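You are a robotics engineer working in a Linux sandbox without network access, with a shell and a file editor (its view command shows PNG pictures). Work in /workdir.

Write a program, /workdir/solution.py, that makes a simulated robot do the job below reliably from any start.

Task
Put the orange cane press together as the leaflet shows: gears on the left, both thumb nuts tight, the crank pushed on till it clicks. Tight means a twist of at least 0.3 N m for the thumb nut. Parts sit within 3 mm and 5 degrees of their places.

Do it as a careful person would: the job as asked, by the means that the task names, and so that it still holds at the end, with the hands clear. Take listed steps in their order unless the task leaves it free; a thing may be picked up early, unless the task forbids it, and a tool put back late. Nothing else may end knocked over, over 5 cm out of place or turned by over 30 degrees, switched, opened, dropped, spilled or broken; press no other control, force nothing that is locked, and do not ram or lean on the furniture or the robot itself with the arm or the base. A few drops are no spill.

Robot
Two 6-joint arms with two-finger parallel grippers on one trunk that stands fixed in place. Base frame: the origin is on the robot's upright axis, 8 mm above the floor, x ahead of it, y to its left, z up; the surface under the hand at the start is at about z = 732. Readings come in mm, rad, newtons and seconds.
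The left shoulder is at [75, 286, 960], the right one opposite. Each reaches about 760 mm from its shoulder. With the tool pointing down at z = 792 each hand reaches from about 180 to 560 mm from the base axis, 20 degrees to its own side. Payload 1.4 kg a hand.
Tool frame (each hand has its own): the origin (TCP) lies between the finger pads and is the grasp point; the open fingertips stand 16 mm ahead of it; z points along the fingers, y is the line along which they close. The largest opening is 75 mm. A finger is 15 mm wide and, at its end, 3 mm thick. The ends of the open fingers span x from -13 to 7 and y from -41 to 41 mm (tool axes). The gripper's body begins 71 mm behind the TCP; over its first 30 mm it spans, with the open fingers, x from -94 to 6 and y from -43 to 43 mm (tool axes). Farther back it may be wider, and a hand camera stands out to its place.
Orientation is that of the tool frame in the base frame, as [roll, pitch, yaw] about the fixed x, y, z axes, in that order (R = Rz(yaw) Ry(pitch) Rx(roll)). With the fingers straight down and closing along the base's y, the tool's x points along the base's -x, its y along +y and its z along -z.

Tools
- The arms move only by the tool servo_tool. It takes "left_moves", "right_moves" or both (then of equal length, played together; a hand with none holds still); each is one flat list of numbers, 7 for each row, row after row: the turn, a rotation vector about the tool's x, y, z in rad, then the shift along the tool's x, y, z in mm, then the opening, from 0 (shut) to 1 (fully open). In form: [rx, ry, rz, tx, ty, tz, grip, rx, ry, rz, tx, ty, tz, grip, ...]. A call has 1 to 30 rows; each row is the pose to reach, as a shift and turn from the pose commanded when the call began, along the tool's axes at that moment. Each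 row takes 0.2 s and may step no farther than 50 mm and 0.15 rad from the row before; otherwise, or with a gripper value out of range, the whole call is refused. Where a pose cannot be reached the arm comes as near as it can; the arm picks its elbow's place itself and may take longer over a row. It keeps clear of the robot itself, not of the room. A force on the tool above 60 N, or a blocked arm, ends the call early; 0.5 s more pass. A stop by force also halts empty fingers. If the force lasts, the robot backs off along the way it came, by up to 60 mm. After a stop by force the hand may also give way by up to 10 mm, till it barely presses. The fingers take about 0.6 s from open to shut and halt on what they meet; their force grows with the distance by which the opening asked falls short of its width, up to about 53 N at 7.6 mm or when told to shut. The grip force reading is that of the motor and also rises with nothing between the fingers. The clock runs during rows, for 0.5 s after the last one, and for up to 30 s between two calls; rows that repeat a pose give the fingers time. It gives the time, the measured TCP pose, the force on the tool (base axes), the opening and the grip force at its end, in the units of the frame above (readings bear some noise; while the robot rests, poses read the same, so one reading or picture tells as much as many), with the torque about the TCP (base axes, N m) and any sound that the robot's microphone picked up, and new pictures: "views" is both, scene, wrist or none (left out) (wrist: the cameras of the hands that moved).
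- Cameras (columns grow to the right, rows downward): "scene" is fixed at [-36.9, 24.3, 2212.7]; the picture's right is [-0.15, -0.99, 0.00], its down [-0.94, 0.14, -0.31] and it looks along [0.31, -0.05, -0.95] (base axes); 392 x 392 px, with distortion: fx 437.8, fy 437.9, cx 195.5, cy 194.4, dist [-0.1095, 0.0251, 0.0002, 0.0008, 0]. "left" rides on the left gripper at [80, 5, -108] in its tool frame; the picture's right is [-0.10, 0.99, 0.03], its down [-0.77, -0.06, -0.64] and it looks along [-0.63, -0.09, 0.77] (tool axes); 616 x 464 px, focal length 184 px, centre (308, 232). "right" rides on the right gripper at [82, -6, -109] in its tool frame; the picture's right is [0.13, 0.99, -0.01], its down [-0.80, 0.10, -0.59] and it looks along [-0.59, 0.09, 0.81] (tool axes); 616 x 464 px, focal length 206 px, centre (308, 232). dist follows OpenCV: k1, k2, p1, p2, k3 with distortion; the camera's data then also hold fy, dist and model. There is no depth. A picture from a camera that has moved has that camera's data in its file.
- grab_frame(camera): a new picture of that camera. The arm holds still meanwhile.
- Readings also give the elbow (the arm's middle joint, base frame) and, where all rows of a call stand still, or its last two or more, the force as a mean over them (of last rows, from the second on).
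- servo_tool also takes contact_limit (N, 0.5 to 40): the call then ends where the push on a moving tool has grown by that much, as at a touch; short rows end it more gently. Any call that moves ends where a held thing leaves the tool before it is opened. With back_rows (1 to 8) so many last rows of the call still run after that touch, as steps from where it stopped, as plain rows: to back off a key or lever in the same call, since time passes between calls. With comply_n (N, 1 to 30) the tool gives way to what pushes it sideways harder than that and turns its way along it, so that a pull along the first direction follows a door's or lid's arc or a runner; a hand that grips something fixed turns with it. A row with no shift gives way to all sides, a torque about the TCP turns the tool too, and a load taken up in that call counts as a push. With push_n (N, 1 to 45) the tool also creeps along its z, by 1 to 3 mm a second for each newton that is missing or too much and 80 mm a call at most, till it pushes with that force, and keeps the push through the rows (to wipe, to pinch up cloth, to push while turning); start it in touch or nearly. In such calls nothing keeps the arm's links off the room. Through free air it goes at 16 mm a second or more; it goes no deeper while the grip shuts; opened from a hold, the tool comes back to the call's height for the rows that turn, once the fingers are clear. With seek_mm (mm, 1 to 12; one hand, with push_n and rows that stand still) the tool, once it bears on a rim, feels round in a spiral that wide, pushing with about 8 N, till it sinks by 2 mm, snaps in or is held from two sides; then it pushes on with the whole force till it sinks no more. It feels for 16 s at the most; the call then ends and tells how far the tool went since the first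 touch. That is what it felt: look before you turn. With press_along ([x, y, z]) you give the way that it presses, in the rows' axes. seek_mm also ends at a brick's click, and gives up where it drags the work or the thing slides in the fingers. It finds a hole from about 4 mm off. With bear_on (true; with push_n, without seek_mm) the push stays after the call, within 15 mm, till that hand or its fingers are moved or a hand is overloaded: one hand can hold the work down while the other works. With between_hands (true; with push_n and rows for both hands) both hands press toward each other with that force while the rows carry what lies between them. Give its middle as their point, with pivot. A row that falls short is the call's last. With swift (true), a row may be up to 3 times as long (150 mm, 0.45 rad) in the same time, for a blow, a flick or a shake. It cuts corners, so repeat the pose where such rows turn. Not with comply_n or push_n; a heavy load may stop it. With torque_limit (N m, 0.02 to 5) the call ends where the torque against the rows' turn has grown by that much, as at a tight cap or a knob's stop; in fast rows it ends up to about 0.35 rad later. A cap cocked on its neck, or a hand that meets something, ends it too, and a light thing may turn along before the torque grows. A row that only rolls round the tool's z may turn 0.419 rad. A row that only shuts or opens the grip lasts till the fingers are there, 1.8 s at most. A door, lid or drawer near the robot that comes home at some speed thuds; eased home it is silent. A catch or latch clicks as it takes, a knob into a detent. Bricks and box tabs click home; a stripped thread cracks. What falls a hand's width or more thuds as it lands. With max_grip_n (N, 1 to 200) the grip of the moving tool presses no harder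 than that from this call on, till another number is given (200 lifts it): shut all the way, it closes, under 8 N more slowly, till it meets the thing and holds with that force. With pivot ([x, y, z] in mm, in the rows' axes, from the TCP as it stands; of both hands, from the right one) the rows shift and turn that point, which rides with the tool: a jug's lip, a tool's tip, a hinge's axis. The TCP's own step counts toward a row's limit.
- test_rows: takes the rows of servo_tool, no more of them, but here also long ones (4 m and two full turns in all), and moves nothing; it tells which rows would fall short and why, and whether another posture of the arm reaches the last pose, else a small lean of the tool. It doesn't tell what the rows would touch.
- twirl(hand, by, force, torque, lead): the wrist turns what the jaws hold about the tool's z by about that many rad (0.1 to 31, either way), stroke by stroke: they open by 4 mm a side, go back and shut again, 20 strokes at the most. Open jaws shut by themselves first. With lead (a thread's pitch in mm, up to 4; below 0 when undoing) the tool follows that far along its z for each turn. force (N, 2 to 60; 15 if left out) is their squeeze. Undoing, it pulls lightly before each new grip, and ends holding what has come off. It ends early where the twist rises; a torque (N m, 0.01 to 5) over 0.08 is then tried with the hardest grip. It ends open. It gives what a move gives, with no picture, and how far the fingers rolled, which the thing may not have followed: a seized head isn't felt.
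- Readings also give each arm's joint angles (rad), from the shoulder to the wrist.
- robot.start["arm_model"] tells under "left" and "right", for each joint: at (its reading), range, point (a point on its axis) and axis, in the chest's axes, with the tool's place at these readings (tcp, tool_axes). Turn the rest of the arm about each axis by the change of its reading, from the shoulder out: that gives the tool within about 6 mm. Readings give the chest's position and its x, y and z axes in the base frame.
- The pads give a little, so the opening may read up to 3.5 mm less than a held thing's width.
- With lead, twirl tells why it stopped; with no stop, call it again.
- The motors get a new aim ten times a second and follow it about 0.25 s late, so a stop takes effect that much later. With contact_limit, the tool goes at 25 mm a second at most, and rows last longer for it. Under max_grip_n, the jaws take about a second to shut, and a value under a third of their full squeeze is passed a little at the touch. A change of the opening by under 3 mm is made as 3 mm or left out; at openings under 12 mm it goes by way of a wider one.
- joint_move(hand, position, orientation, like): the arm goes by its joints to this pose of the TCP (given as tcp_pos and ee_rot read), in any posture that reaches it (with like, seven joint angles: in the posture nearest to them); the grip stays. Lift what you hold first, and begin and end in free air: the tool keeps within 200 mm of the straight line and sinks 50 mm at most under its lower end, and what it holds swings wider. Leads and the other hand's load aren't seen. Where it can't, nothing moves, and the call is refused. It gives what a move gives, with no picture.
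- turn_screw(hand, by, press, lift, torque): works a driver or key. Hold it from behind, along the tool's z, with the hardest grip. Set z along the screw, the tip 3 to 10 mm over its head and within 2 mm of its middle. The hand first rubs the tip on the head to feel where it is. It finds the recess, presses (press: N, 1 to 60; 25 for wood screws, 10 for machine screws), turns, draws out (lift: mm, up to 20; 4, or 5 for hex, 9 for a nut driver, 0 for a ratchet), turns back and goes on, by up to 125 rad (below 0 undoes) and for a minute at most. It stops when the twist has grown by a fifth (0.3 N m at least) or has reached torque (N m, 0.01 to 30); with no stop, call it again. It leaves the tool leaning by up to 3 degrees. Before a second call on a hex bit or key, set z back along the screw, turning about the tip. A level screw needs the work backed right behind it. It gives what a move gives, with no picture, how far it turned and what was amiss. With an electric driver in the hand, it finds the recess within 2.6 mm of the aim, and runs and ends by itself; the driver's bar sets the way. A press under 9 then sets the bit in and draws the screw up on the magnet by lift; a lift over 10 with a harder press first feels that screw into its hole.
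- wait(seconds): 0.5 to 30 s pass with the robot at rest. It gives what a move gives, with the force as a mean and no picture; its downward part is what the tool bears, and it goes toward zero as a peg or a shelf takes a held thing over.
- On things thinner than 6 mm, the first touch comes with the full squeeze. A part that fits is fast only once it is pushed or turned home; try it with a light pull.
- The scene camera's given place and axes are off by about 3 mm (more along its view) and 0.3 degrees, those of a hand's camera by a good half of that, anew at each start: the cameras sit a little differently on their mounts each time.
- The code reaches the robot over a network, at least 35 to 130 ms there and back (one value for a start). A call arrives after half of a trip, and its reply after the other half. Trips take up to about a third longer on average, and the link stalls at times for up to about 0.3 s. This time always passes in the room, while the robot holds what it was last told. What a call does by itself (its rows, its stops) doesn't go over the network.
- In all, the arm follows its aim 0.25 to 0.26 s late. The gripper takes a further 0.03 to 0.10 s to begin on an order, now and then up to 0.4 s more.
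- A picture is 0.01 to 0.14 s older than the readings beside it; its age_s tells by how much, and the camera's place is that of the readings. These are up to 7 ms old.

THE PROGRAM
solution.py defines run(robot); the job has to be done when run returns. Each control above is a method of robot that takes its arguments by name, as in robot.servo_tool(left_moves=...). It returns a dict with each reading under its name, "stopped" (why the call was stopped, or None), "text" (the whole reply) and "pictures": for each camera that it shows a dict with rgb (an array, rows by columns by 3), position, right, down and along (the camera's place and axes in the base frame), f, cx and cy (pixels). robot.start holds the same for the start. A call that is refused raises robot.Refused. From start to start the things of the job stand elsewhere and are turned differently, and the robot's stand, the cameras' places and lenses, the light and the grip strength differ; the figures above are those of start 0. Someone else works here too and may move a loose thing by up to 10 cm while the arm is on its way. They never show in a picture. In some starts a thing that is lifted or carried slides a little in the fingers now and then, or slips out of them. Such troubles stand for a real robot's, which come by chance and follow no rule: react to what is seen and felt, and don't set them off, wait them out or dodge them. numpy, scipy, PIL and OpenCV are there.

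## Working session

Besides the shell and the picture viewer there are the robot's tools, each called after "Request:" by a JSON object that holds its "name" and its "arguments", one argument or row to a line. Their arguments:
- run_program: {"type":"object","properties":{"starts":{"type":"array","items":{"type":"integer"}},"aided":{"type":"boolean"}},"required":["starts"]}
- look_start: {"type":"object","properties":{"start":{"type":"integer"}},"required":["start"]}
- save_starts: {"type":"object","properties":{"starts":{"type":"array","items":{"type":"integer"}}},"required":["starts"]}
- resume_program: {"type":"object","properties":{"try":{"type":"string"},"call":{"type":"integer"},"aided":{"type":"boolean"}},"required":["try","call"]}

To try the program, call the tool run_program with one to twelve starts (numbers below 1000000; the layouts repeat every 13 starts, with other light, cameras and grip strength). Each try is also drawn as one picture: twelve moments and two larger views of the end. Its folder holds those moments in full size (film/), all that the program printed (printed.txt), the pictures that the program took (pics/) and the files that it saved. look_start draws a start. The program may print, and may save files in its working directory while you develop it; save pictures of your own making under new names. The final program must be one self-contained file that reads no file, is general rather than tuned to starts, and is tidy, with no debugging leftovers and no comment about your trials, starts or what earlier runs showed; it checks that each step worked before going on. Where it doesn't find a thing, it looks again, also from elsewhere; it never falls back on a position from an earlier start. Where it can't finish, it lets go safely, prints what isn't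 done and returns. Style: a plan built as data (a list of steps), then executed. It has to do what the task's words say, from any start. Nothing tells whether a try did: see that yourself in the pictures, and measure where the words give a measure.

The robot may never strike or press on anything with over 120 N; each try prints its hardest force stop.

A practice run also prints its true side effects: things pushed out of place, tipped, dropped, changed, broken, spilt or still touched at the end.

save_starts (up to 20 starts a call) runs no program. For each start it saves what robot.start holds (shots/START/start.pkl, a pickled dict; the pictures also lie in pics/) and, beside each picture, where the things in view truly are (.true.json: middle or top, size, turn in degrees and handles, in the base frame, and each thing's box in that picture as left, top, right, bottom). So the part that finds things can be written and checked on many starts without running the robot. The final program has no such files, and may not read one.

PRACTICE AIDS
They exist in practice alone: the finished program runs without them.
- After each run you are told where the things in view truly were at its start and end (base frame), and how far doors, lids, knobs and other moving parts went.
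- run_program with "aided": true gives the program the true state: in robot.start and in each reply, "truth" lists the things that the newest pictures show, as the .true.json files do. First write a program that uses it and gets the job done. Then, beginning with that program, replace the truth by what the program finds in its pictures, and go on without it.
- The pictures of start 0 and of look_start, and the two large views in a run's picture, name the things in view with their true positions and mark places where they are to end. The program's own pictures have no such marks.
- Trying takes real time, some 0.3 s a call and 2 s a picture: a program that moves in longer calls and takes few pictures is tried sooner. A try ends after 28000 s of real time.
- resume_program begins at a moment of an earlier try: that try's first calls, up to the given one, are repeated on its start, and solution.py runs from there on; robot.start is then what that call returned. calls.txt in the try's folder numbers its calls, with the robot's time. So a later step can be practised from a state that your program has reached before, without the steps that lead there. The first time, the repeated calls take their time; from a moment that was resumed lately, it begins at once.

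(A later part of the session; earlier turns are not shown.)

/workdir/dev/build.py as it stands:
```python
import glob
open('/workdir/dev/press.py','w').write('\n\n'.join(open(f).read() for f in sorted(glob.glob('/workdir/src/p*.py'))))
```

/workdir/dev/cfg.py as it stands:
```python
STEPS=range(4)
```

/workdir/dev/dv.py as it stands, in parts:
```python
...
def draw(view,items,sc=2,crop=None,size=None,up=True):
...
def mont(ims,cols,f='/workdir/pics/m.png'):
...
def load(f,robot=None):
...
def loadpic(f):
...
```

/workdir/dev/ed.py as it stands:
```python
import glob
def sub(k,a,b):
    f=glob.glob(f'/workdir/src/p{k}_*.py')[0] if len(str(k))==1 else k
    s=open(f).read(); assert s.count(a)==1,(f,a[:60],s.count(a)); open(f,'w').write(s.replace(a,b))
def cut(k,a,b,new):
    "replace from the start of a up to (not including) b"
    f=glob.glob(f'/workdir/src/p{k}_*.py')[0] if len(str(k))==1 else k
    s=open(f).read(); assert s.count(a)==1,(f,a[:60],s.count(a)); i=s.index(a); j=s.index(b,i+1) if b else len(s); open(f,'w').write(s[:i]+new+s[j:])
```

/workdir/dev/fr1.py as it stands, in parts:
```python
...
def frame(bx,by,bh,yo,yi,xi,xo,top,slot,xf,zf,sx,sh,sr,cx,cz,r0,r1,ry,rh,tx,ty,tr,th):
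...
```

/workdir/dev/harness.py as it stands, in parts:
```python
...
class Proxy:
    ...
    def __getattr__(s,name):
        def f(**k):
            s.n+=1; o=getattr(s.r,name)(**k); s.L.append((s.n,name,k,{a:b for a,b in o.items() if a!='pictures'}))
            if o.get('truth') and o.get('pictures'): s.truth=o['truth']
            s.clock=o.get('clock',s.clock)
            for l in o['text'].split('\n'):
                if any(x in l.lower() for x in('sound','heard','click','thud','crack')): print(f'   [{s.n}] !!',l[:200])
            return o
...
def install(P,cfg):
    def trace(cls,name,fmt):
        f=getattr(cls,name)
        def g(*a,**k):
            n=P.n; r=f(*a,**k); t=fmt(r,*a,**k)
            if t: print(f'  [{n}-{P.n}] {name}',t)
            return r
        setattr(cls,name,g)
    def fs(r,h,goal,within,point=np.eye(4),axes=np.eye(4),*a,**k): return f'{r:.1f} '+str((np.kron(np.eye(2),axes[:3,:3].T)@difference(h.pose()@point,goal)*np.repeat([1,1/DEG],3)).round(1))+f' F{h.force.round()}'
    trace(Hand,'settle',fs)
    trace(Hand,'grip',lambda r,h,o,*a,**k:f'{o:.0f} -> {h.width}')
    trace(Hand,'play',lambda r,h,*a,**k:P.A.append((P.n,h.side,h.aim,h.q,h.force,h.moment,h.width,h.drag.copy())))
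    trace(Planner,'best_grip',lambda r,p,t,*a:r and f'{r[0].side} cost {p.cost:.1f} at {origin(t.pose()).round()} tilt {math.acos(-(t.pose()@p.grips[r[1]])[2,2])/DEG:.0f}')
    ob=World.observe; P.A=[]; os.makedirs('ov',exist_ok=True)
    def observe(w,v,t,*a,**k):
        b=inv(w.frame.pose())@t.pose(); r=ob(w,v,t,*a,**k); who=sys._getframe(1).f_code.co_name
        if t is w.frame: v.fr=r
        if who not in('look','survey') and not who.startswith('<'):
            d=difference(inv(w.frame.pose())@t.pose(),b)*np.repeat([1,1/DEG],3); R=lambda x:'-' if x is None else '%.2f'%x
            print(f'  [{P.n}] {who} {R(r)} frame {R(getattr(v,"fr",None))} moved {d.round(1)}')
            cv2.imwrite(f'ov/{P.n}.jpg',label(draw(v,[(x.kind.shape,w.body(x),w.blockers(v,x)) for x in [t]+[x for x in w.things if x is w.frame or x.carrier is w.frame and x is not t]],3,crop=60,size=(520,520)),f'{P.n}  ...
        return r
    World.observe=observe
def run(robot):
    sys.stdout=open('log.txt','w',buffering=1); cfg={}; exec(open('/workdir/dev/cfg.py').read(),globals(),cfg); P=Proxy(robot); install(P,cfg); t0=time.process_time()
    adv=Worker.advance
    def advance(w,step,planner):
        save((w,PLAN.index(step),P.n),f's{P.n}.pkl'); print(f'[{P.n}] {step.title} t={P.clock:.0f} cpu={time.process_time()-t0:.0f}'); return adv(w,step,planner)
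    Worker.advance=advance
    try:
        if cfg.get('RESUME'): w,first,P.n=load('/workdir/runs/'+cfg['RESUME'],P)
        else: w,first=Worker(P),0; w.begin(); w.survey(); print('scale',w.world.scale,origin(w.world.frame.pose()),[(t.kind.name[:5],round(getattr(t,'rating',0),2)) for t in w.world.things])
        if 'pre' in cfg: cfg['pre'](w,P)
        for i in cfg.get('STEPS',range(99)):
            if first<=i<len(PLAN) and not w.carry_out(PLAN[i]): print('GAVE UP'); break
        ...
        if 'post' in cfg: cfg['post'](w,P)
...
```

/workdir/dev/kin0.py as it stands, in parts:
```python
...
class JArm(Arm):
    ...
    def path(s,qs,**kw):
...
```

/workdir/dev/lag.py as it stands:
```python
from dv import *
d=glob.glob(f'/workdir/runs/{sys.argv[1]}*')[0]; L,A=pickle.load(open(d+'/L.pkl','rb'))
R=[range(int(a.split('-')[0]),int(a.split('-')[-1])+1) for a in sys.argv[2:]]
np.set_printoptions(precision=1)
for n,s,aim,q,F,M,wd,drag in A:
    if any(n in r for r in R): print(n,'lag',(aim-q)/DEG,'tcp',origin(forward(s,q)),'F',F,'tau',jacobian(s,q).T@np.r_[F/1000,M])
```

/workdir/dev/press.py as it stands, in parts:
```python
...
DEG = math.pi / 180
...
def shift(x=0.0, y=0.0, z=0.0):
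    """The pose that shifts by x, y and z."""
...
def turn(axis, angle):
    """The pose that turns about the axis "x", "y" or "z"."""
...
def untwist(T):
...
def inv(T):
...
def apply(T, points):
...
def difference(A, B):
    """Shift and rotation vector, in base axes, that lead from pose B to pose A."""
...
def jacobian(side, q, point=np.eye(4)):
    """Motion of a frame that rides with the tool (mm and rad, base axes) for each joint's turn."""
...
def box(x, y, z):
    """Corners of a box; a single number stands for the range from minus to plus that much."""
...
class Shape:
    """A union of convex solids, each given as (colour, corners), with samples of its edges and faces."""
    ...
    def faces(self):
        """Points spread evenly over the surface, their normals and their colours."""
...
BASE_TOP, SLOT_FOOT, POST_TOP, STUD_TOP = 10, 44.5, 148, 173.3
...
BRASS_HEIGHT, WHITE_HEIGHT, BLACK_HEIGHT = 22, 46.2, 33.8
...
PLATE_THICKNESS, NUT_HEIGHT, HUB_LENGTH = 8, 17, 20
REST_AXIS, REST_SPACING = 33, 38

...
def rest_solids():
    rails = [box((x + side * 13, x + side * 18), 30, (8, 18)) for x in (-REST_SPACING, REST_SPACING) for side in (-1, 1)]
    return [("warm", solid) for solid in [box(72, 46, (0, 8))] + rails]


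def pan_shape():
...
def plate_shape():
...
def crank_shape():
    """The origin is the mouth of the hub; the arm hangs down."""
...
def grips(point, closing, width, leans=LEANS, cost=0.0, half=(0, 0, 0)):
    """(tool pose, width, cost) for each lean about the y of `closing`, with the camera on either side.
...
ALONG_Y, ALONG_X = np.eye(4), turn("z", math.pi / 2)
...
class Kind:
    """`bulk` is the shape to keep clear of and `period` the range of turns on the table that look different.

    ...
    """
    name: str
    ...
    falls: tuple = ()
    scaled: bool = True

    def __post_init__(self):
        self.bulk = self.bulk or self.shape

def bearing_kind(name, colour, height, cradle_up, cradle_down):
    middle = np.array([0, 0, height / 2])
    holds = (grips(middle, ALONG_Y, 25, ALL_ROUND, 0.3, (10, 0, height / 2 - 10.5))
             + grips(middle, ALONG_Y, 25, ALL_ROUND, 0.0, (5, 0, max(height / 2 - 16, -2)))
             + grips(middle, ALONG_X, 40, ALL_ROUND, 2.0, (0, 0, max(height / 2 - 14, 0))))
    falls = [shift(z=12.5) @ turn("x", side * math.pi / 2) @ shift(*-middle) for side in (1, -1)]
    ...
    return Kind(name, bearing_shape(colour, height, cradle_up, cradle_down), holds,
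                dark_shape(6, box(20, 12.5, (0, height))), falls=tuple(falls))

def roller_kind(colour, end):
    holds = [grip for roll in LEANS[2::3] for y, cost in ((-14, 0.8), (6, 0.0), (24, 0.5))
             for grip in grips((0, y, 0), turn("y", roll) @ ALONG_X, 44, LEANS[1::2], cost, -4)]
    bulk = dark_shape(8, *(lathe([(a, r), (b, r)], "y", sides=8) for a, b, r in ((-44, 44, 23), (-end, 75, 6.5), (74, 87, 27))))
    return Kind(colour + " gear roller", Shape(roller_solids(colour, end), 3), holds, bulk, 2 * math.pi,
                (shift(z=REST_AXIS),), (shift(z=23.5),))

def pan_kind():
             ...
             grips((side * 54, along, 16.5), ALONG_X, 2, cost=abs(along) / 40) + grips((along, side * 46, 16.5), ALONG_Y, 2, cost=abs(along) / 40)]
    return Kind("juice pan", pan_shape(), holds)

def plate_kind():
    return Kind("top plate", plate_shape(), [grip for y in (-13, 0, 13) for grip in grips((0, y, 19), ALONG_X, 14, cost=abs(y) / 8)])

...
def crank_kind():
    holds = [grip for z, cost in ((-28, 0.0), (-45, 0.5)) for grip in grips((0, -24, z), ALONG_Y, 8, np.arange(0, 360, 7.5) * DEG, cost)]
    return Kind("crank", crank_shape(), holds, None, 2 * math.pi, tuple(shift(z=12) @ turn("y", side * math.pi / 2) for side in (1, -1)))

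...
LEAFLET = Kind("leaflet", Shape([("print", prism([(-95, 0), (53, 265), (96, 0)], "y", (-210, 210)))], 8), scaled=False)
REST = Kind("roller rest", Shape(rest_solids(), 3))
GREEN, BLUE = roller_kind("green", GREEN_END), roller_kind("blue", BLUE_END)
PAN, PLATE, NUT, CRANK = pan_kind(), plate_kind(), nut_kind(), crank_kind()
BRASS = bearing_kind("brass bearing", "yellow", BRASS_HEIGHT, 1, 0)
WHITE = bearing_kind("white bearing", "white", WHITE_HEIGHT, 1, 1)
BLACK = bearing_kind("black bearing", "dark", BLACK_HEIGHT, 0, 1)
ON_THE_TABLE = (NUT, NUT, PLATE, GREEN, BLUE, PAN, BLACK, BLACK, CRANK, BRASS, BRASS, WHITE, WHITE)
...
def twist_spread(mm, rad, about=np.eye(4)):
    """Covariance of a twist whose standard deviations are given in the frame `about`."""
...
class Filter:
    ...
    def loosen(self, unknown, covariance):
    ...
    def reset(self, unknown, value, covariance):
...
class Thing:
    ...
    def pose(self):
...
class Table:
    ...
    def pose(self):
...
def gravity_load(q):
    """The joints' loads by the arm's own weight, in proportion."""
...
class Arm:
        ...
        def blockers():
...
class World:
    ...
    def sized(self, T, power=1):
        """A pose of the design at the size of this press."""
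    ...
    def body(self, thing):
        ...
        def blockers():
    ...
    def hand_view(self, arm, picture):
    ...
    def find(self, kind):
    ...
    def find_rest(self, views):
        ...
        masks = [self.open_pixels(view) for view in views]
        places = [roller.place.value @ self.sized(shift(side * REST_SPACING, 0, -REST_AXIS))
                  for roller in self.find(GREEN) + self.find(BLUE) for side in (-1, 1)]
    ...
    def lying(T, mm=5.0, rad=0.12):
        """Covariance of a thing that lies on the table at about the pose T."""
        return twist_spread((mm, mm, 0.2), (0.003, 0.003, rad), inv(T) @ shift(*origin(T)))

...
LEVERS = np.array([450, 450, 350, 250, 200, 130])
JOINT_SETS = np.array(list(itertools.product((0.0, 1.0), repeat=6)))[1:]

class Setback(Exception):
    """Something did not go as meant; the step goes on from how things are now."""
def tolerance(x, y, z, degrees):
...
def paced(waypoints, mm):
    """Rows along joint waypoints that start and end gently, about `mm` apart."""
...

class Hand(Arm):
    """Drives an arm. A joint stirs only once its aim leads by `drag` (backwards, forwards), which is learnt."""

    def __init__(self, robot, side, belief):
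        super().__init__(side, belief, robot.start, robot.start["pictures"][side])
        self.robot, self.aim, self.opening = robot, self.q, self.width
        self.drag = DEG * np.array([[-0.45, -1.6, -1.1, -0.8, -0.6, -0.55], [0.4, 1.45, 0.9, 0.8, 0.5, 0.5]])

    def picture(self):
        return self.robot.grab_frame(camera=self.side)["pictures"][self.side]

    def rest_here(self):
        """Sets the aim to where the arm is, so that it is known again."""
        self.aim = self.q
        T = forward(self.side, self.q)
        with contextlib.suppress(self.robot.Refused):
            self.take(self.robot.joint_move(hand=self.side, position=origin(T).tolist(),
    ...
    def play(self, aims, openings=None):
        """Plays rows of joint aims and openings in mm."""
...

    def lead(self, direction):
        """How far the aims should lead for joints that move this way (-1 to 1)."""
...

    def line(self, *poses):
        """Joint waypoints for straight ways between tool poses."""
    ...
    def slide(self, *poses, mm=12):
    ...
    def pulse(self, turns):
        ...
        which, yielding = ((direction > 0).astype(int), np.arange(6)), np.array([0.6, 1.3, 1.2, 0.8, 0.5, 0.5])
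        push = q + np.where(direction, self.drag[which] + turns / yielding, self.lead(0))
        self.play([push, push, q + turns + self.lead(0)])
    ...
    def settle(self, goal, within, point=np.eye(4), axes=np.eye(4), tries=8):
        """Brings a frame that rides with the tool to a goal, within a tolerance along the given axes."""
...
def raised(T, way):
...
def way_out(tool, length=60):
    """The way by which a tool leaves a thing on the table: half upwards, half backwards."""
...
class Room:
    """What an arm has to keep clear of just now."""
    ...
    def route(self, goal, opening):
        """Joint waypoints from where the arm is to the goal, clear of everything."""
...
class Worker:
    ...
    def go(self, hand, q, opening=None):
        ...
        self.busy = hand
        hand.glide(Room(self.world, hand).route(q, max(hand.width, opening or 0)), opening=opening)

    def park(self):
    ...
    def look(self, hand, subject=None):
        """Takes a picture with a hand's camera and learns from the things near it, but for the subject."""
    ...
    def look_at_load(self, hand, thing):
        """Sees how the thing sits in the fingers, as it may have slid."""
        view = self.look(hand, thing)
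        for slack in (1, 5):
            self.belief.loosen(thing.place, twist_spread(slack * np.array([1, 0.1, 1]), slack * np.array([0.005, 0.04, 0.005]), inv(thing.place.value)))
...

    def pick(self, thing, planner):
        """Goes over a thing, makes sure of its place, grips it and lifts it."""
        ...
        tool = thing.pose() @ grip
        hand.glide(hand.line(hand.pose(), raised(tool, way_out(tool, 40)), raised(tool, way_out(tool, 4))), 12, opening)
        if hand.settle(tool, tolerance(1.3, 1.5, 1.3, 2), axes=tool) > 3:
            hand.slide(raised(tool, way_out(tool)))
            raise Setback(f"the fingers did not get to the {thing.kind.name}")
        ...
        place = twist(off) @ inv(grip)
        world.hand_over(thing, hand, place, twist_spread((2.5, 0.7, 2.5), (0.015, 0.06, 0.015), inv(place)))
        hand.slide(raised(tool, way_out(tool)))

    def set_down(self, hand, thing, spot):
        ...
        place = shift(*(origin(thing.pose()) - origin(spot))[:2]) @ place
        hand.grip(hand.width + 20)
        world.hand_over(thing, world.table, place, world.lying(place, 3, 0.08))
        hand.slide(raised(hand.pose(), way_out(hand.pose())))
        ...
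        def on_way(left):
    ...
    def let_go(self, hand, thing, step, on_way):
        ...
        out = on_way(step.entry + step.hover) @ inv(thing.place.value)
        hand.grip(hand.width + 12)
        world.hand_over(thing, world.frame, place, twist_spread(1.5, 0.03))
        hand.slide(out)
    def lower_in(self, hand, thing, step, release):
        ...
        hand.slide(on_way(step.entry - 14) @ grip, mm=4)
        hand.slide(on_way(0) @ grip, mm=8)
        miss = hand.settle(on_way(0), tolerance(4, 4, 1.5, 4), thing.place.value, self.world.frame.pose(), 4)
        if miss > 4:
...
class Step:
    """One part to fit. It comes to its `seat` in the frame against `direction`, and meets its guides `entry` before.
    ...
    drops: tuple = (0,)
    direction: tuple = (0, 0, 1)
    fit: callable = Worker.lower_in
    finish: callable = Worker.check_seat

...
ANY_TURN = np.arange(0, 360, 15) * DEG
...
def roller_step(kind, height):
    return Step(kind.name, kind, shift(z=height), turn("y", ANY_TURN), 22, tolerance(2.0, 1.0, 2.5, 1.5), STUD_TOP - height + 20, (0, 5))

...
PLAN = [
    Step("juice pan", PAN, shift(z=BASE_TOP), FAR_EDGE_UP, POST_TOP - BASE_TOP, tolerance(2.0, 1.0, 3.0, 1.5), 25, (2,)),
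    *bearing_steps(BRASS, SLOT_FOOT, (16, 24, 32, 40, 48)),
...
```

View /workdir/pics/m.png

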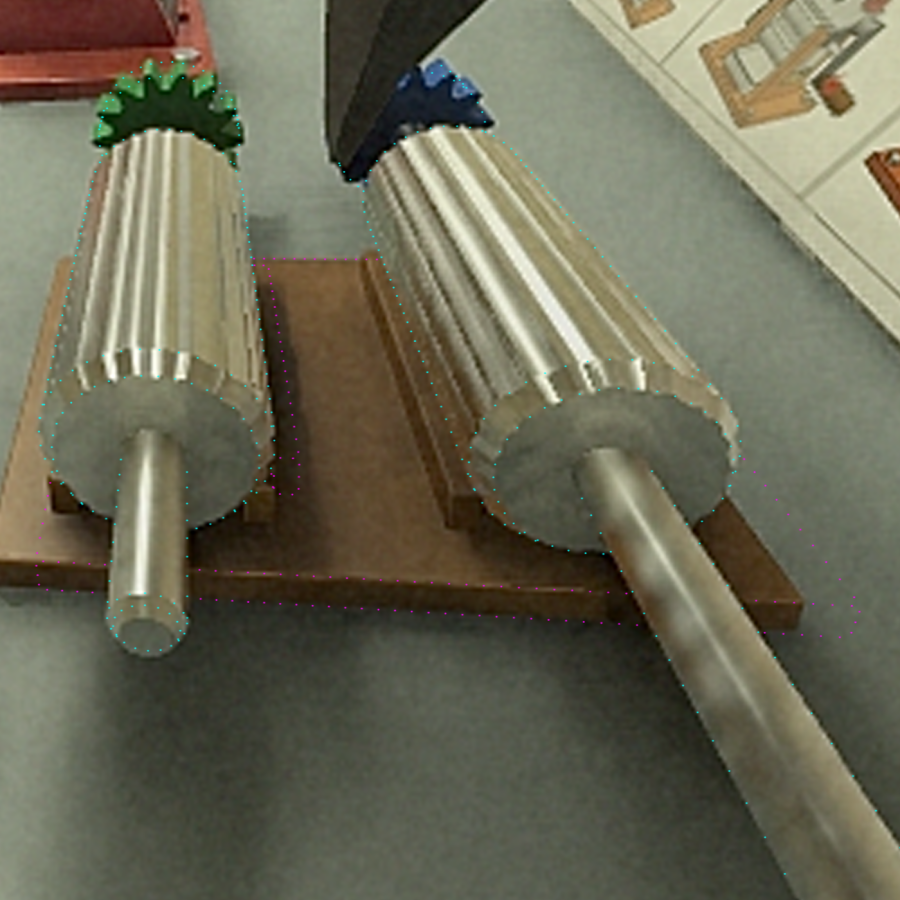

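```bash
cd /workdir && ls shots | tr '\n' ' '; python3 - <<'E'
import json,glob
for d in sorted(glob.glob('shots/*'),key=lambda s:int(s.split('/')[1])):
    T={}
    for f in glob.glob(d+'/pics/*.true.json'):
        j=json.load(open(f)); j=j if isinstance(j,list) else j.get('things',j)
        for t in j: T[t['name']]=t
    f=[t for k,t in T.items() if 'frame' in k]; r=[t for k,t in T.items() if 'rest' in k]
    print(d,int(d.split('/')[1])%13,[(t['centre'],t['yaw']) for t in f],[(t['centre'],t['yaw'],t['size']) for t in r])
E
```

```text
0 1 10 108 11 12 13 14 15 17 2 21 26 27 28 3 30 34 4 43 47 5 56 6 60 69 7 8 82 9 95 shots/0 0 [] [([525.0, -425.0, 741.0], -95.0, [89.0, 141.0, 18.0])]
shots/1 1 [] [([547.0, -338.0, 759.0], -84.0, [93.0, 140.0, 19.0])]
shots/2 2 [] []
shots/3 3 [] [([569.0, -311.0, 745.0], -39.0, [96.0, 129.0, 17.0])]
shots/4 4 [] [([396.0, -178.0, 749.0], -70.0, [87.0, 135.0, 17.0])]
shots/5 5 [] [([588.0, -240.0, 753.0], -44.0, [90.0, 137.0, 19.0])]
shots/6 6 [] [([702.0, -185.0, 758.0], -49.0, [91.0, 132.0, 18.0])]
shots/7 7 [] []
shots/8 8 [] [([510.0, -247.0, 742.0], -68.0, [92.0, 136.0, 18.0])]
shots/9 9 [] []
shots/10 10 [] [([594.0, -375.0, 759.0], -101.0, [97.0, 133.0, 19.0])]
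shots/11 11 [] [([561.0, -211.0, 753.0], -55.0, [89.0, 147.0, 18.0])]
shots/12 12 [] [([565.0, -301.0, 739.0], -93.0, [86.0, 135.0, 17.0])]
shots/13 0 [] []
shots/14 1 [] [([547.0, -338.0, 759.0], -84.0, [93.0, 140.0, 19.0])]
shots/15 2 [] []
shots/17 4 [] [([396.0, -178.0, 749.0], -70.0, [87.0, 135.0, 17.0])]
shots/21 8 [] [([510.0, -247.0, 742.0], -68.0, [92.0, 136.0, 18.0])]
shots/26 0 [] [([525.0, -425.0, 741.0], -95.0, [89.0, 141.0, 18.0])]
shots/27 1 [] [([547.0, -338.0, 759.0], -84.0, [93.0, 140.0, 19.0])]
shots/28 2 [] []
shots/30 4 [] [([396.0, -178.0, 749.0], -70.0, [87.0, 135.0, 17.0])]
shots/34 8 [] [([510.0, -247.0, 742.0], -68.0, [92.0, 136.0, 18.0])]
shots/43 4 [] [([396.0, -178.0, 749.0], -70.0, [87.0, 135.0, 17.0])]
shots/47 8 [] [([510.0, -247.0, 742.0], -68.0, [92.0, 136.0, 18.0])]
shots/56 4 [] [([396.0, -178.0, 749.0], -70.0, [87.0, 135.0, 17.0])]
shots/60 8 [] [([510.0, -247.0, 742.0], -68.0, [92.0, 136.0, 18.0])]
shots/69 4 [] [([396.0, -178.0, 749.0], -70.0, [87.0, 135.0, 17.0])]
shots/82 4 [] [([396.0, -178.0, 749.0], -70.0, [87.0, 135.0, 17.0])]
shots/95 4 [] [([396.0, -178.0, 749.0], -70.0, [87.0, 135.0, 17.0])]
shots/108 4 [] [([396.0, -178.0, 749.0], -70.0, [87.0, 135.0, 17.0])]
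```

```bash
cd /workdir/dev && cat > e1.py <<'E'
from ed import *
sub(2,'REST_AXIS, REST_SPACING = 33, 38','REST_AXIS, REST_SPACING = 32.5, 36.5')
sub(2,'box((x + side * 13, x + side * 18), 30, (8, 18))','box((x + side * 16.5, x + side * 22.5), 38, (8, 18))')
sub(2,'box(72, 46, (0, 8))','box(68.5, 45.5, (0, 8))')
sub(4,'Shape(rest_solids(), 3))','Shape(rest_solids(), 3), scaled=False)')
sub(4,'LEANS[1::2], cost, -4)]','LEANS[1::2], cost)]')
sub(4,'''    scaled: bool = True
''','''    scaled: bool = True
    weight: float = 0.2
''')
sub(4,'(shift(z=23.5),))','(shift(z=23.5),), weight=4.0)')
sub(4,'pan_shape(), holds)','pan_shape(), holds, weight=1.4)')
sub(4,'''    return Kind("top plate", plate_shape(), [grip for y in (-13, 0, 13) for grip in grips((0, y, 19), ALONG_X, 14, cost=abs(y) / 8)])''','''    holds = [grip for y in (-13, 0, 13) for grip in grips((0, y, 19.5), ALONG_X, 14, cost=abs(y) / 8)]
    return Kind("top plate", plate_shape(), holds, weight=2.5)''')
sub(4,'''    return Kind("crank", crank_shape(), holds, None, 2 * math.pi, tuple(shift(z=12) @ turn("y", side * math.pi / 2) for side in (1, -1)))''','''    rests = tuple(shift(z=12) @ turn("y", side * math.pi / 2) for side in (1, -1))
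    return Kind("crank", crank_shape(), holds, None, 2 * math.pi, rests, weight=1.5)''')
sub(4,'(10, 0, height / 2 - 10.5))','(10, 0, max(height / 2 - 10.5, 2.5)))')
sub(4,'max(height / 2 - 16, -2)','max(height / 2 - 16, 0.5)')
sub(4,'max(height / 2 - 14, 0)','max(height / 2 - 14, 1.5)')
sub(4,'def bearing_kind(name, colour, height, cradle_up, cradle_down):','def bearing_kind(name, colour, weight, height, cradle_up, cradle_down):')
sub(4,'falls=tuple(falls))','falls=tuple(falls), weight=weight)')
sub(4,'"yellow", BRASS_HEIGHT','"yellow", 0.8, BRASS_HEIGHT');sub(4,'"white", WHITE_HEIGHT','"white", 0.5, WHITE_HEIGHT');sub(4,'"dark", BLACK_HEIGHT','"dark", 0.4, BLACK_HEIGHT')
sub(6,'(mm, mm, 0.2), (0.003','(mm, mm, 0.2 + 0.04 * T[2, 3]), (0.003')
sub(6,'roller.place.value @ self.sized(shift(side * REST_SPACING, 0, -REST_AXIS))','roller.place.value @ shift(side * REST_SPACING, 0, -roller.place.value[2, 3])')
cut(7,'class Hand(Arm)','    def picture','''class Hand(Arm):
    """Drives an arm. A joint stirs only once its aim leads by its drag (backwards, forwards).

    That drag and the `weight` of the load, which hangs at `load_point` in the tool frame, are learnt.
    """

    def __init__(self, robot, side, belief):
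        super().__init__(side, belief, robot.start, robot.start["pictures"][side])
        self.robot, self.aim, self.opening = robot, self.q, self.width
        self.drag = USUAL_DRAG.copy()
        self.bear(0.0)

    def bear(self, weight, point=(0, 0, 0)):
        self.weight, self.weight_variance, self.load_point = weight, (0.5 * weight)**2, shift(*point)

''')
sub(7,'JOINT_SETS =','''STIFFNESS = 1000 * np.array([80, 80, 80, 10, 10, 10])
ROWS_LATE = np.array([0.3, 0.3, 0.3, 1, 1, 1])
USUAL_DRAG = DEG * np.array([[-0.45, -1.25, -0.9, -0.72, -0.6, -0.6], [0.36, 1.15, 1.1, 0.65, 0.52, 0.52]])
JOINT_SETS =''')
cut(7,'    def lead(','    def line(','''    def bend(self, q, force, point):
        """The lead of the aims at which a point that rides with the tool exerts a force."""
        return force @ jacobian(self.side, q, point)[:3] / STIFFNESS

    def band(self, q):
        """The leads between which the joints stick. Their drag grows as the arm reaches out."""
        growth = 1 + np.array([0, 0.5, 0.3, 0.45, 0, 0]) * (gravity_load(q)[1] - 0.95)
        return self.drag * growth + self.bend(q, self.weight * Z, self.load_point)

    def lead(self, q, direction=0.0):
        """How far the aims should lead for joints that move this way (-1 to 1)."""
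        back, forth = self.band(q)
        return (back + forth) / 2 + 0.46 * (forth - back) * direction

    def grip(self, opening):
        self.play([self.q + self.lead(self.q)] * 3, opening)

    def aims(self, path):
        steps = np.diff([self.q, *path, path[-1]], axis=0)
        leads = [self.lead(q, np.tanh(step / (0.005 * DEG))) for q, step in zip(path, steps)]
        return path + leads + ROWS_LATE * np.vstack([(steps[:-2] + steps[1:-1]) / 2, np.zeros(6)])

    def glide(self, waypoints, mm=35, opening=None):
        self.play(self.aims(paced([self.q, *waypoints], mm)), opening)

    def weigh(self, before):
        """Learns the weight of the load from how the joints trail after a move through free air."""
        moved = np.abs(self.q - before) > DEG
        surplus = (self.aim - self.q - self.lead(self.q, 1.08 * np.sign(self.q - before)))[moved]
        slope = self.bend(self.q, Z, self.load_point)[moved]
        self.weight_variance /= 1 + self.weight_variance * slope @ slope / (0.3 * DEG)**2
        self.weight += self.weight_variance * slope @ surplus / (0.3 * DEG)**2

''')
cut(7,'        push = q + np.where(direction','        gone =','''        push = q + np.where(direction, self.band(q)[which] + turns / yielding, self.lead(q))
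        self.play([push, push, q + turns + self.lead(q)])
''')
sub(9,'''        hand.glide(Room(self.world, hand).route(q, max(hand.width, opening or 0)), opening=opening)
''','''        route = [hand.q, *Room(self.world, hand).route(q, max(hand.width, opening or 0))]
        hand.drag = (hand.drag + USUAL_DRAG) / 2
        hand.glide(route[1:], opening=opening)
        hand.weigh(route[-2])
''')
cut(9,'        view = self.look(hand, thing)\n        for slack','    def pick','''        view, grip = self.look(hand, thing), inv(thing.place.value)
        sliding = twist_spread((1, 0.1, 1), (0.005, 0.04, 0.005), grip)
        self.belief.loosen(thing.place, sliding)
        if (self.world.observe(view, thing, 0.25) or 0) < 0.25:
            self.belief.loosen(thing.place, 25 * sliding)
            if (self.world.observe(view, thing) or 0) < 0.3:
                self.belief.loosen(thing.place, -25 * sliding)
                raise Setback(f"the {thing.kind.name} is not seen in the fingers")

''')
sub(9,'''        hand.glide(hand.line(hand.pose(), raised(tool, way_out(tool, 40)), raised(tool, way_out(tool, 4))), 12, opening)
        if hand.settle(tool, tolerance(1.3, 1.5, 1.3, 2), axes=tool) > 3:
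''','''        hand.glide(hand.line(hand.pose(), raised(tool, way_out(tool, 40)), raised(tool, 5 * Z)), 12, opening)
        hand.settle(raised(tool, 4 * Z), tolerance(1.5, 1.5, 4, 2), tries=4)
        if hand.settle(tool, tolerance(2, 2, 1.3, 2.5), tries=5) > 2.5:
''')
sub(9,'''(0.015, 0.06, 0.015), inv(place)))
''','''(0.015, 0.06, 0.015), inv(place)))
        hand.bear(thing.kind.weight, apply(place, [thing.kind.shape.faces[0].mean(0)])[0])
''')
sub(9,'''        hand.grip(hand.width + 20)
''','''        hand.release(20)
''')
sub(9,'''        hand.grip(hand.width + 12)
''','''        hand.release(12)
''')
sub(7,'''    def aims(self''','''    def release(self, spare):
        """Opens the fingers by that much, and takes the aims back just as the load goes."""
        laden = self.q + self.lead(self.q)
        self.bear(0.0)
        self.play([laden] + [self.q + self.lead(self.q)] * 3, self.width + spare)

    def aims(self''')
sub(9,'''    return Step(kind.name, kind, shift(z=height), turn("y", ANY_TURN), 22, tolerance(2.0, 1.0, 2.5, 1.5), STUD_TOP - height + 20, (0, 5))''',
'''    return Step(kind.name, kind, shift(z=height), turn("y", ANY_TURN), POST_TOP + 22 - height, tolerance(2.5, 1.5, 5, 1.5), 30, (1, 5), stops=(30,))''')
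sub(9,'''POST_TOP - BASE_TOP, tolerance(2.0, 1.0, 3.0, 1.5), 25, (2,)),''','''POST_TOP - BASE_TOP, tolerance(3.0, 1.2, 5, 1.5), 25, (2,), stops=(60, 12)),''')
sub(9,'''    direction: tuple = (0, 0, 1)
''','''    direction: tuple = (0, 0, 1)
    stops: tuple = ()
''')
sub(9,'''        hand.slide(on_way(0) @ grip, mm=8)
''','''        for left in step.stops:
            hand.slide(on_way(left) @ grip, mm=8)
            hand.settle(on_way(left), tolerance(1.2, 0.8, 3, 1.2), thing.place.value, self.world.frame.pose(), 5)
        hand.slide(on_way(0) @ grip, mm=8)
''')
sub('harness.py','''            s.clock=o''','''            for c,p in (o.get('pictures') or {}).items():
                os.makedirs('raw',exist_ok=True); cv2.imwrite(f'raw/{s.n}.png',p['rgb'][...,::-1]); json.dump({a:np.array(b).tolist() for a,b in p.items() if a!='rgb'},open(f'raw/{s.n}.json','w'))
            s.clock=o''')
sub('harness.py','''    trace(Hand,'play',''','''    trace(Hand,'weigh',lambda r,h,*a:h.weight and f'{h.weight:.2f} +-{h.weight_variance**.5:.2f} F{h.force.round()}')
    def fg(r,h,wp,*a,**k):
        if sys._getframe(2).f_code.co_name in('slide',): return 'off '+str((difference(h.pose(),h.pose(wp[-1]))*np.repeat([1,1/DEG],3)).round(1))+f' F{h.force.round()}'
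    if cfg.get('GLIDES'): trace(Hand,'glide',fg)
    trace(Hand,'play',''')
sub('harness.py',"round(getattr(t,'rating',0),2)","round(float(getattr(t,'rating',0)),2)")
E
python3 e1.py && python3 build.py && echo "STEPS=range(10);GLIDES=1" > cfg.py && printf "import sys; sys.path.insert(0,'/workdir/dev')\nfrom harness import run\n" > ../solution.py && python3 -c "
from dv import *
for k in (GREEN,BLUE,CRANK,PAN,PLATE): print(k.name,k.shape.faces[0].mean(0))"; df -h /workdir | tail -1; du -sh ../runs
```

```text
green gear roller [-0.03 20.82 -0.3 ]
blue gear roller [-0.09 15.09 -0.3 ]
crank [  0.21 -36.03 -46.84]
juice pan [ 0.63 -0.92  6.82]
top plate [ 0.19 -0.91  5.4 ]
/dev/vda        252G  2.1G   80G   3% /
525M	../runs
```

```bash
cd /workdir/dev && cat > e1.py <<'E'
from ed import *
sub(4,'''    weight: float = 0.2
''','''    weight: float = 0.2
    balance: tuple = (0, 0, 10)
''')
sub(4,'weight=4.0)','weight=4.0, balance=(0, 6, 0))')
sub(4,'weight=1.5)','weight=1.5, balance=(0, -28, -36))')
sub(9,'[thing.kind.shape.faces[0].mean(0)]','[thing.kind.balance]')
E
python3 e1.py && python3 build.py
```

```text
(no output)
```

Request:
{"name": "run_program", "arguments": {
  "starts": [130]
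}}

```text
start 130: the program ran to its end; ended at 205 s after 107 calls; force stops 1, the hardest at 69 N; side effects: cp foot is still touched; picture: runs/017_start130/film.png
truly, at the start (base frame, mm): juice pan middle [321.0, -429.0, 743.0], turned 139.0 degrees; brass bearing middle [380.0, 180.0, 742.0], turned 132.0 degrees; brass bearing middle [427.0, 296.0, 742.0], turned -20.0 degrees; white bearing middle [366.0, 324.0, 754.0], turned -145.0 degrees; white bearing middle [362.0, -39.0, 754.0], turned 85.0 degrees; black bearing middle [561.0, 227.0, 748.0], turned 172.0 degrees; black bearing middle [480.0, -15.0, 748.0], turned 160.0 degrees; green gear roller middle [488.0, -415.0, 764.0], turned -178.0 degrees; blue gear roller middle [561.0, -434.0, 764.0], turned 180.0 degrees; top plate middle [637.0, -23.0, 746.0], turned 148.0 degrees; thumb nut middle [347.0, -131.0, 740.0], turned -89.0 degrees; thumb nut middle [291.0, -102.0, 740.0], turned 36.0 degrees; press crank middle [333.0, 48.0, 743.0], turned 126.0 degrees
truly, at the end (base frame, mm): juice pan middle [457.0, -155.0, 758.0], turned -91.0 degrees; brass bearing middle [458.0, -99.0, 787.0], turned 88.0 degrees; brass bearing middle [463.0, -206.0, 883.0], turned -93.0 degrees; white bearing middle [366.0, 324.0, 754.0], turned -145.0 degrees; white bearing middle [362.0, -39.0, 754.0], turned 85.0 degrees; black bearing middle [561.0, 227.0, 748.0], turned 172.0 degrees; black bearing middle [480.0, -15.0, 748.0], turned 160.0 degrees; green gear roller middle [488.0, -415.0, 764.0], turned -178.0 degrees; blue gear roller middle [561.0, -434.0, 764.0], turned 180.0 degrees; top plate middle [637.0, -23.0, 746.0], turned 148.0 degrees; thumb nut middle [347.0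, -131.0, 740.0], turned -89.0 degrees; thumb nut middle [291.0, -102.0, 740.0], turned 36.0 degrees; press crank middle [333.0, 48.0, 743.0], turned 126.0 degrees; roller rest middle [525.0, -424.0, 741.0], turned -95.0 degrees; press leaflet middle [768.0, -393.0, 865.0], turned -105.0 degrees
```

```bash
cd /workdir && cat runs/017*/log.txt | cut -c1-150
```

```text
scale 0.9648951936175766 [ 453.69 -163.72  725.54] [('frame', 0.75), ('leafl', 0.74), ('thumb', 1.21), ('thumb', 1.18), ('top p', 0.92), ('green', 0.7
[29] juice pan t=55 cpu=17
  [29-29] best_grip right cost 4.8 at [ 309. -439.  725.] tilt 0
  [31] confirm 0.62 frame 1.32 moved [ 1.5  0.6 -0.4 -0.1 -0.1 -0.1]
  [32-33] settle 0.8 [-1.2 -0.5 -0.9  0.1 -0.3 -0.3] F[-0.  1. -0.]
  [33-34] settle 0.5 [ 0.3 -1.  -0.1 -0.  -0.6  0.1] F[0. 0. 0.]
  [34-35] grip 0 -> 2.3
  [35-36] glide off [-0.9  1.4 -1.   0.1  0.4  0.1] F[ 0. -1. -3.]
[36] juice pan t=86 cpu=21
  [37] look_at_load 0.59 frame 1.30 moved [-0.4 -3.4 -2.6 -0.5 -2.8  0.4]
  [38-38] weigh 1.66 +-0.38 F[-0.  0. -0.]
  [39] look_at_load 0.55 frame 0.88 moved [-0.7 -0.1  0.2 -1.8  0.8 -0.3]
  [39-40] glide off [-1.1  0.4 -0.6  0.1 -0.2  0.1] F[0. 0. 0.]
  [41] look_at_load 0.54 frame 0.92 moved [-0.3 -0.1  0.2 -0.1  0.5  0.2]
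  [41-41] settle 0.4 [-1.1 -0.   1.7 -0.1  0.4  0.3] F[0. 0. 0.]
  [41-42] glide off [-1.2  0.4 -1.9  0.2  0.1  0. ] F[-0.  1. -0.]
  [42-43] glide off [-1.9 -0.5 -2.5  0.1  0.2  0.2] F[-0.  1.  0.]
  [43-45] settle 0.8 [ 1.  -0.2  0.4  0.2 -0.7 -0.1] F[-1. -0. -1.]
  [45-46] glide off [-1.5 -0.6 -1.  -0.1  0.1  0.2] F[-0. -0.  0.]
  [46-47] settle 0.3 [-0.3 -0.1  0.3  0.  -0.3  0.1] F[-0. -1. -0.]
  [47-48] glide off [ 2.3 -0.5  3.3  0.2 -0.3 -0.2] F[-3. -1.  4.]
  [48-52] settle 2.5 [2.  0.5 3.7 0.5 0.1 0.2] F[-1.  2.  2.]
  [53-54] glide off [-4.9 -0.8 -0.8  0.1  1.4 -0.2] F[-0. -0. -1.]
[54] juice pan t=120 cpu=23
  [56] check_seat 0.47 frame 0.74 moved [ 0.5 -2.2  3.  -0.7 -1.7  0.6]
  seat 0.4708448885068836 [ 0.52 -2.17  2.98]
[56] left brass bearing t=123 cpu=24
  [56-56] best_grip right cost 4.1 at [382. 173. 727.] tilt 25
  [58] confirm 0.84 frame - moved [-1.2 -0.2 -0.   0.   0.  -0.2]
  [59-59] settle 0.3 [0.4 0.3 0.9 0.4 0.3 0. ] F[-2. -4.  1.]
  [59-61] settle 0.8 [-1.5 -0.7  0.1 -0.   0.4  0.1] F[-2. -2.  2.]
  [61-62] grip 0 -> 23.8
  [62-63] glide off [-3.7 -4.5 -7.7 -1.4  1.   0.1] F[ 3.  4. -2.]
[63] left brass bearing t=138 cpu=25
  [64] look_at_load 0.89 frame - moved [-3.2 -0.1  0.9 -0.6  0.4  0.1]
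  [65-65] weigh 1.26 +-0.32 F[ 4.  2. -0.]
  [66] look_at_load 1.01 frame 0.79 moved [-0.1  0.1  0.1 -0.1 -0.3  0. ]
  [66-67] glide off [ 0.4  0.9 -4.   0.2  0.1  0.2] F[0. 1. 0.]
  [68] look_at_load 1.00 frame 0.79 moved [-0.1  0.   0.  -0.1  0.  -0. ]
  [68-70] settle 0.9 [ 0.5  0.3  0.2  0.2  0.2 -0.1] F[-1. -0. -1.]
  [70-71] glide off [-0.8  1.3 -2.   0.1 -0.1  0.2] F[-1. -1.  0.]
  [71-72] glide off [-0.4 -0.6  1.8  0.   0.1 -0. ] F[-2. -0.  4.]
  [72-76] settle 1.5 [-0.7  0.8  2.2  0.1  0.1  0. ] F[0. 0. 5.]
  [77-78] glide off [-1.8 -1.9 -2.3 -0.7  0.8  0.1] F[-0. -0. -1.]
[78] left brass bearing t=161 cpu=27
  [80] check_seat 0.80 frame - moved [-0.7 -0.4 -0.4  0.  -0.8 -0.5]
  seat 0.802571102866714 [-0.66 -0.44 -0.4 ]
[80] right brass bearing t=164 cpu=27
  [80-80] best_grip right cost 6.2 at [432. 289. 728.] tilt 50
  [82] confirm 0.77 frame - moved [-1.2 -0.   0.1  0.2 -0.1 -0.7]
  [83-84] settle 0.6 [-0.3 -0.7 -2.4 -0.1  0.3 -0. ] F[2. 1. 3.]
  [84-87] settle 0.9 [-1.3 -0.2  1.2 -0.   0.2  0.3] F[ 1. -0.  4.]
  [87-88] grip 0 -> 23.8
  [88-89] glide off [ -2.8  -5.7 -13.9  -1.5   0.8   0.2] F[ 3.  4. -2.]
[89] right brass bearing t=183 cpu=29
  [90] look_at_load 1.02 frame - moved [-0.1  3.6  2.4  0.6  0.  -0.2]
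  [91-91] weigh 0.75 +-0.23 F[2. 1. 0.]
  [92] look_at_load 1.07 frame 0.93 moved [-0.6 -0.1  0.2 -0.3  0.4 -0.2]
  [92-93] glide off [-1.9  0.5 -4.1 -0.1  0.6  0.2] F[0. 0. 0.]
  [94] look_at_load 1.17 frame 1.06 moved [-0.3 -0.   0.  -0.   0.1 -0. ]
  [94-96] settle 0.8 [-0.7 -0.3 -0.8  0.2  0.4 -0.2] F[ 1.  1. -2.]
  [96-97] glide off [ 0.3 -0.8  9.4 -0.9 -1.5  0. ] F[-13.  -1.  13.]
right brass bearing: the right arm stopped short: stopped in row 19 (right hand): the force on the tool passed its limit at 69 N (the readings are fro
[99] right brass bearing t=202 cpu=30
  [100] look_at_load - frame 0.98 moved [0. 0. 0. 0. 0. 0.]
  [100] look_at_load - frame 0.98 moved [0. 0. 0. 0. 0. 0.]
right brass bearing: the brass bearing is not seen in the fingers
[100] right brass bearing t=202 cpu=31
  [101] look_at_load - frame 0.97 moved [0. 0. 0. 0. 0. 0.]
  [101] look_at_load - frame 0.97 moved [0. 0. 0. 0. 0. 0.]
right brass bearing: the brass bearing is not seen in the fingers
[101] right brass bearing t=202 cpu=31
  [102] look_at_load - frame 0.97 moved [0. 0. 0. 0. 0. 0.]
  [102] look_at_load - frame 0.97 moved [0. 0. 0. 0. 0. 0.]
right brass bearing: the brass bearing is not seen in the fingers
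[102] right brass bearing t=202 cpu=31
  [103] look_at_load - frame 0.98 moved [0. 0. 0. 0. 0. 0.]
  [103] look_at_load - frame 0.98 moved [0. 0. 0. 0. 0. 0.]
right brass bearing: the brass bearing is not seen in the fingers
[103] right brass bearing t=202 cpu=32
  [104] look_at_load - frame 0.97 moved [0. 0. 0. 0. 0. 0.]
  [104] look_at_load - frame 0.97 moved [0. 0. 0. 0. 0. 0.]
right brass bearing: the brass bearing is not seen in the fingers
[104] right brass bearing t=202 cpu=32
  [105] look_at_load - frame 0.98 moved [0. 0. 0. 0. 0. 0.]
  [105] look_at_load - frame 0.98 moved [0. 0. 0. 0. 0. 0.]
right brass bearing: the brass bearing is not seen in the fingers
[105] right brass bearing t=202 cpu=33
  [106] look_at_load - frame 0.97 moved [0. 0. 0. 0. 0. 0.]
  [106] look_at_load - frame 0.97 moved [0. 0. 0. 0. 0. 0.]
right brass bearing: the brass bearing is not seen in the fingers
[106] right brass bearing t=202 cpu=33
  [107] look_at_load - frame 0.97 moved [0. 0. 0. 0. 0. 0.]
  [107] look_at_load - frame 0.97 moved [0. 0. 0. 0. 0. 0.]
right brass bearing: the brass bearing is not seen in the fingers
GAVE UP
END 107 202.1 33.224444886
```

```bash
cd /workdir/dev && cat > t3.py <<'E'
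from dv import *
ims=[]
for s,n in ((36,39),(54,56)):
    W,_,_=load(f'../runs/017_start130/s{s}.pkl'); w=W.world; h=W.hands[1]
    p=loadpic(f'../runs/017_start130/raw/{n}.png')
    v=w.hand_view(h,p); print(w.observe(v,w.frame,0.1))
    ims.append(draw(v,[(Shape([('dark',box(72,50,(0,10)))],300),w.body(w.frame))]+[(t.kind.shape,w.body(t),w.blockers(v,t)) for t in (w.frame,w.find(PAN)[0])],6,crop=10,size=(800,800)))
mont(ims,2)
E
python3 t3.py; python3 lag.py 017 95-98
```

```text
0.9329906911164227
0.6805459113314465
95 lag [-0.1 -0.2 -0.2 -1.2  0.  -0.1] tcp [ 440.  -207.2  903.1] F [ 0.1  0.8 -0.8] tau [ 0.3  0.3  0.2  0.1 -0.2  0. ]
96 lag [ 0.  -0.2 -0.1 -1.3  0.2  0.1] tcp [ 440.5 -206.8  903.6] F [ 1.2  0.8 -1.5] tau [ 0.2  0.5  0.2  0.  -0.1  0. ]
97 lag [-0.3  2.5  0.6 -2.1 -0.7  0.3] tcp [ 441.2 -207.3  895.5] F [-13.4  -0.8  13.2] tau [ 1.  -4.2 -0.7 -0.1 -0.  -0. ]
```

View /workdir/pics/m.png

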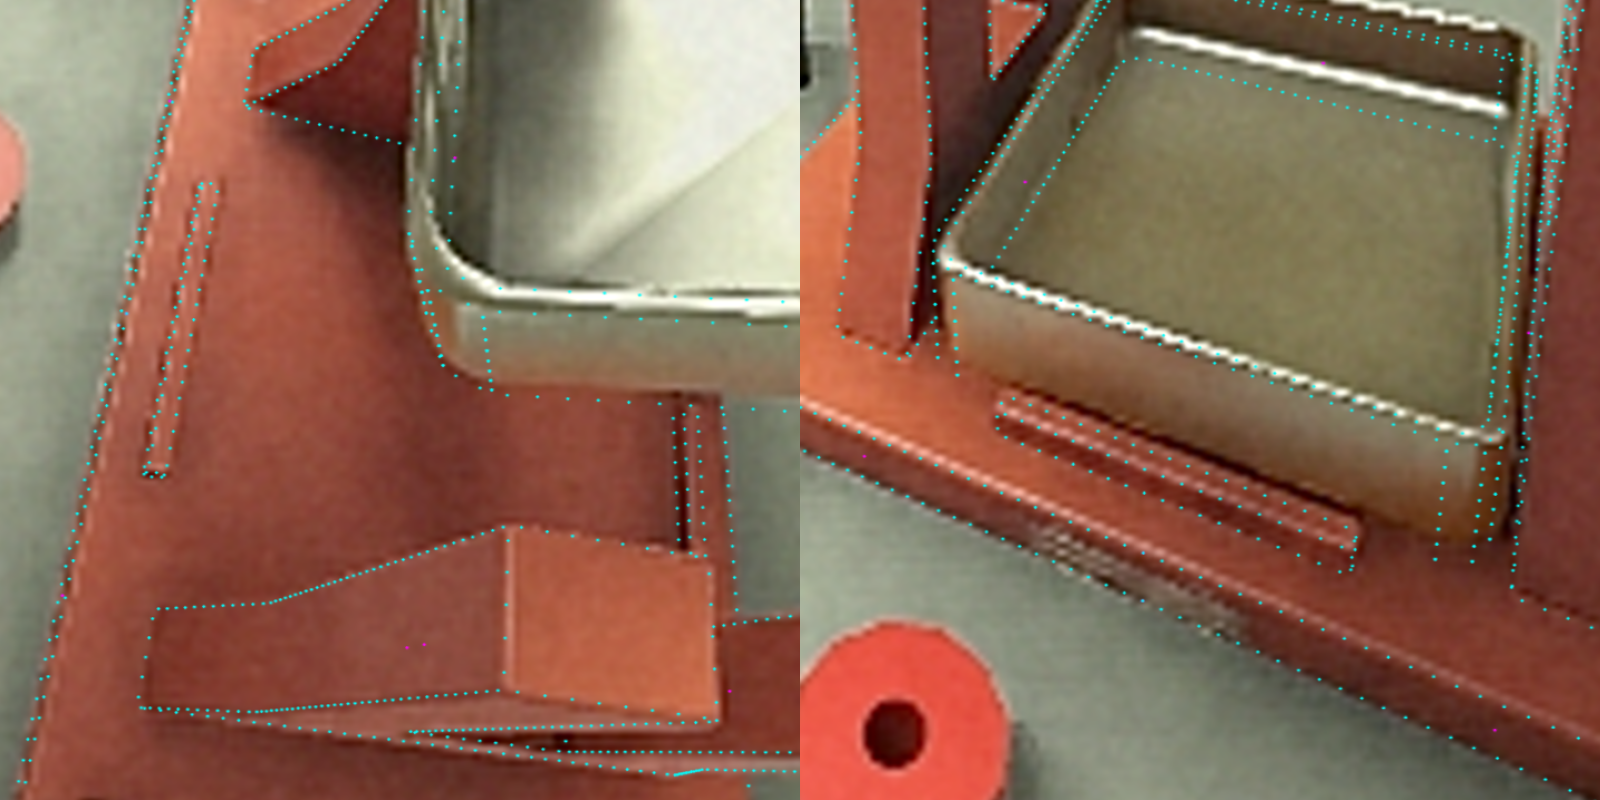

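```bash
cd /workdir/dev && cat > t3.py <<'E'
from dv import *
ims=[]
for s,n in ((54,56),(63,68),(89,94),(78,80)):
    W,_,_=load(f'../runs/017_start130/s{s}.pkl'); w=W.world; p=loadpic(f'../runs/017_start130/raw/{n}.png')
    h=min(W.hands,key=lambda h:abs(h is not W.busy))
    v=w.hand_view(h,p); print(w.observe(v,w.frame,0.1),end=' '); t=w.find(PAN)[0]
    for k in range(3):
        w.belief.reset(t.place,t.place.value if k else shift(3,0,12.5)@turn('y',-2.5*DEG),twist_spread(2.5,0.04)); r=w.observe(v,t,0.1)
    print(r,untwist(t.place.value)*np.repeat([1,1/DEG],3))
    ims.append(draw(v,[(t.kind.shape,w.body(t),w.blockers(v,t)) for t in (t,w.frame)],6,crop=10,size=(700,700)))
mont(ims[:2],2)
E
python3 t3.py; python3 - <<'E'
import json,glob
for d in range(13):
    T={}
    for f in glob.glob(f'/workdir/shots/{d}/pics/*.true.json'):
        j=json.load(open(f)); j=j if isinstance(j,list) else j.get('things',j)
        for t in j: T[t['name']]=t
    print(d,[(k[:5],t['size']) for k,t in T.items() if 'pan' in k or 'blue' in k or 'plate' in k])
E
```

```text
0.6805459113314465 0.47607067626265176 [-0.48 -2.6  13.93 -0.77 -1.92  0.46]
0.7997360447413635 0.6665176802278471 [ 1.79 -0.43 11.8   1.41 -2.77  1.31]
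1.0639737420335253 0.46195397296463936 [ 4.28  0.12 11.6   1.13 -1.39  2.42]
None None [ 3.   0.  12.5  0.  -2.5  0. ]
0 [('juice', [90.0, 106.0, 23.0]), ('blue ', [49.0, 48.0, 179.0]), ('top p', [144.0, 83.0, 29.0])]
1 [('juice', [90.0, 105.0, 23.0]), ('blue ', [49.0, 48.0, 178.0]), ('top p', [144.0, 82.0, 29.0])]
2 [('juice', [97.0, 114.0, 25.0]), ('blue ', [53.0, 52.0, 192.0]), ('top p', [155.0, 89.0, 31.0])]
3 [('juice', [92.0, 108.0, 24.0]), ('blue ', [50.0, 49.0, 183.0]), ('top p', [147.0, 85.0, 29.0])]
4 [('juice', [88.0, 103.0, 23.0]), ('blue ', [48.0, 47.0, 175.0]), ('top p', [141.0, 81.0, 28.0])]
5 [('juice', [98.0, 115.0, 25.0]), ('blue ', [53.0, 52.0, 194.0]), ('top p', [156.0, 90.0, 31.0])]
6 [('juice', [97.0, 113.0, 25.0]), ('blue ', [52.0, 51.0, 191.0]), ('top p', [154.0, 88.0, 31.0])]
7 [('juice', [88.0, 103.0, 22.0]), ('blue ', [47.0, 47.0, 174.0]), ('top p', [140.0, 80.0, 28.0])]
8 [('juice', [92.0, 108.0, 23.0]), ('blue ', [50.0, 49.0, 182.0]), ('top p', [147.0, 84.0, 29.0])]
9 [('juice', [92.0, 108.0, 24.0]), ('blue ', [50.0, 49.0, 183.0]), ('top p', [147.0, 85.0, 29.0])]
10 [('juice', [89.0, 104.0, 23.0]), ('blue ', [48.0, 47.0, 177.0]), ('top p', [142.0, 82.0, 28.0])]
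11 [('juice', [96.0, 113.0, 25.0]), ('blue ', [52.0, 51.0, 191.0]), ('top p', [154.0, 88.0, 31.0])]
12 [('juice', [96.0, 113.0, 25.0]), ('blue ', [52.0, 51.0, 191.0]), ('top p', [154.0, 88.0, 31.0])]
```

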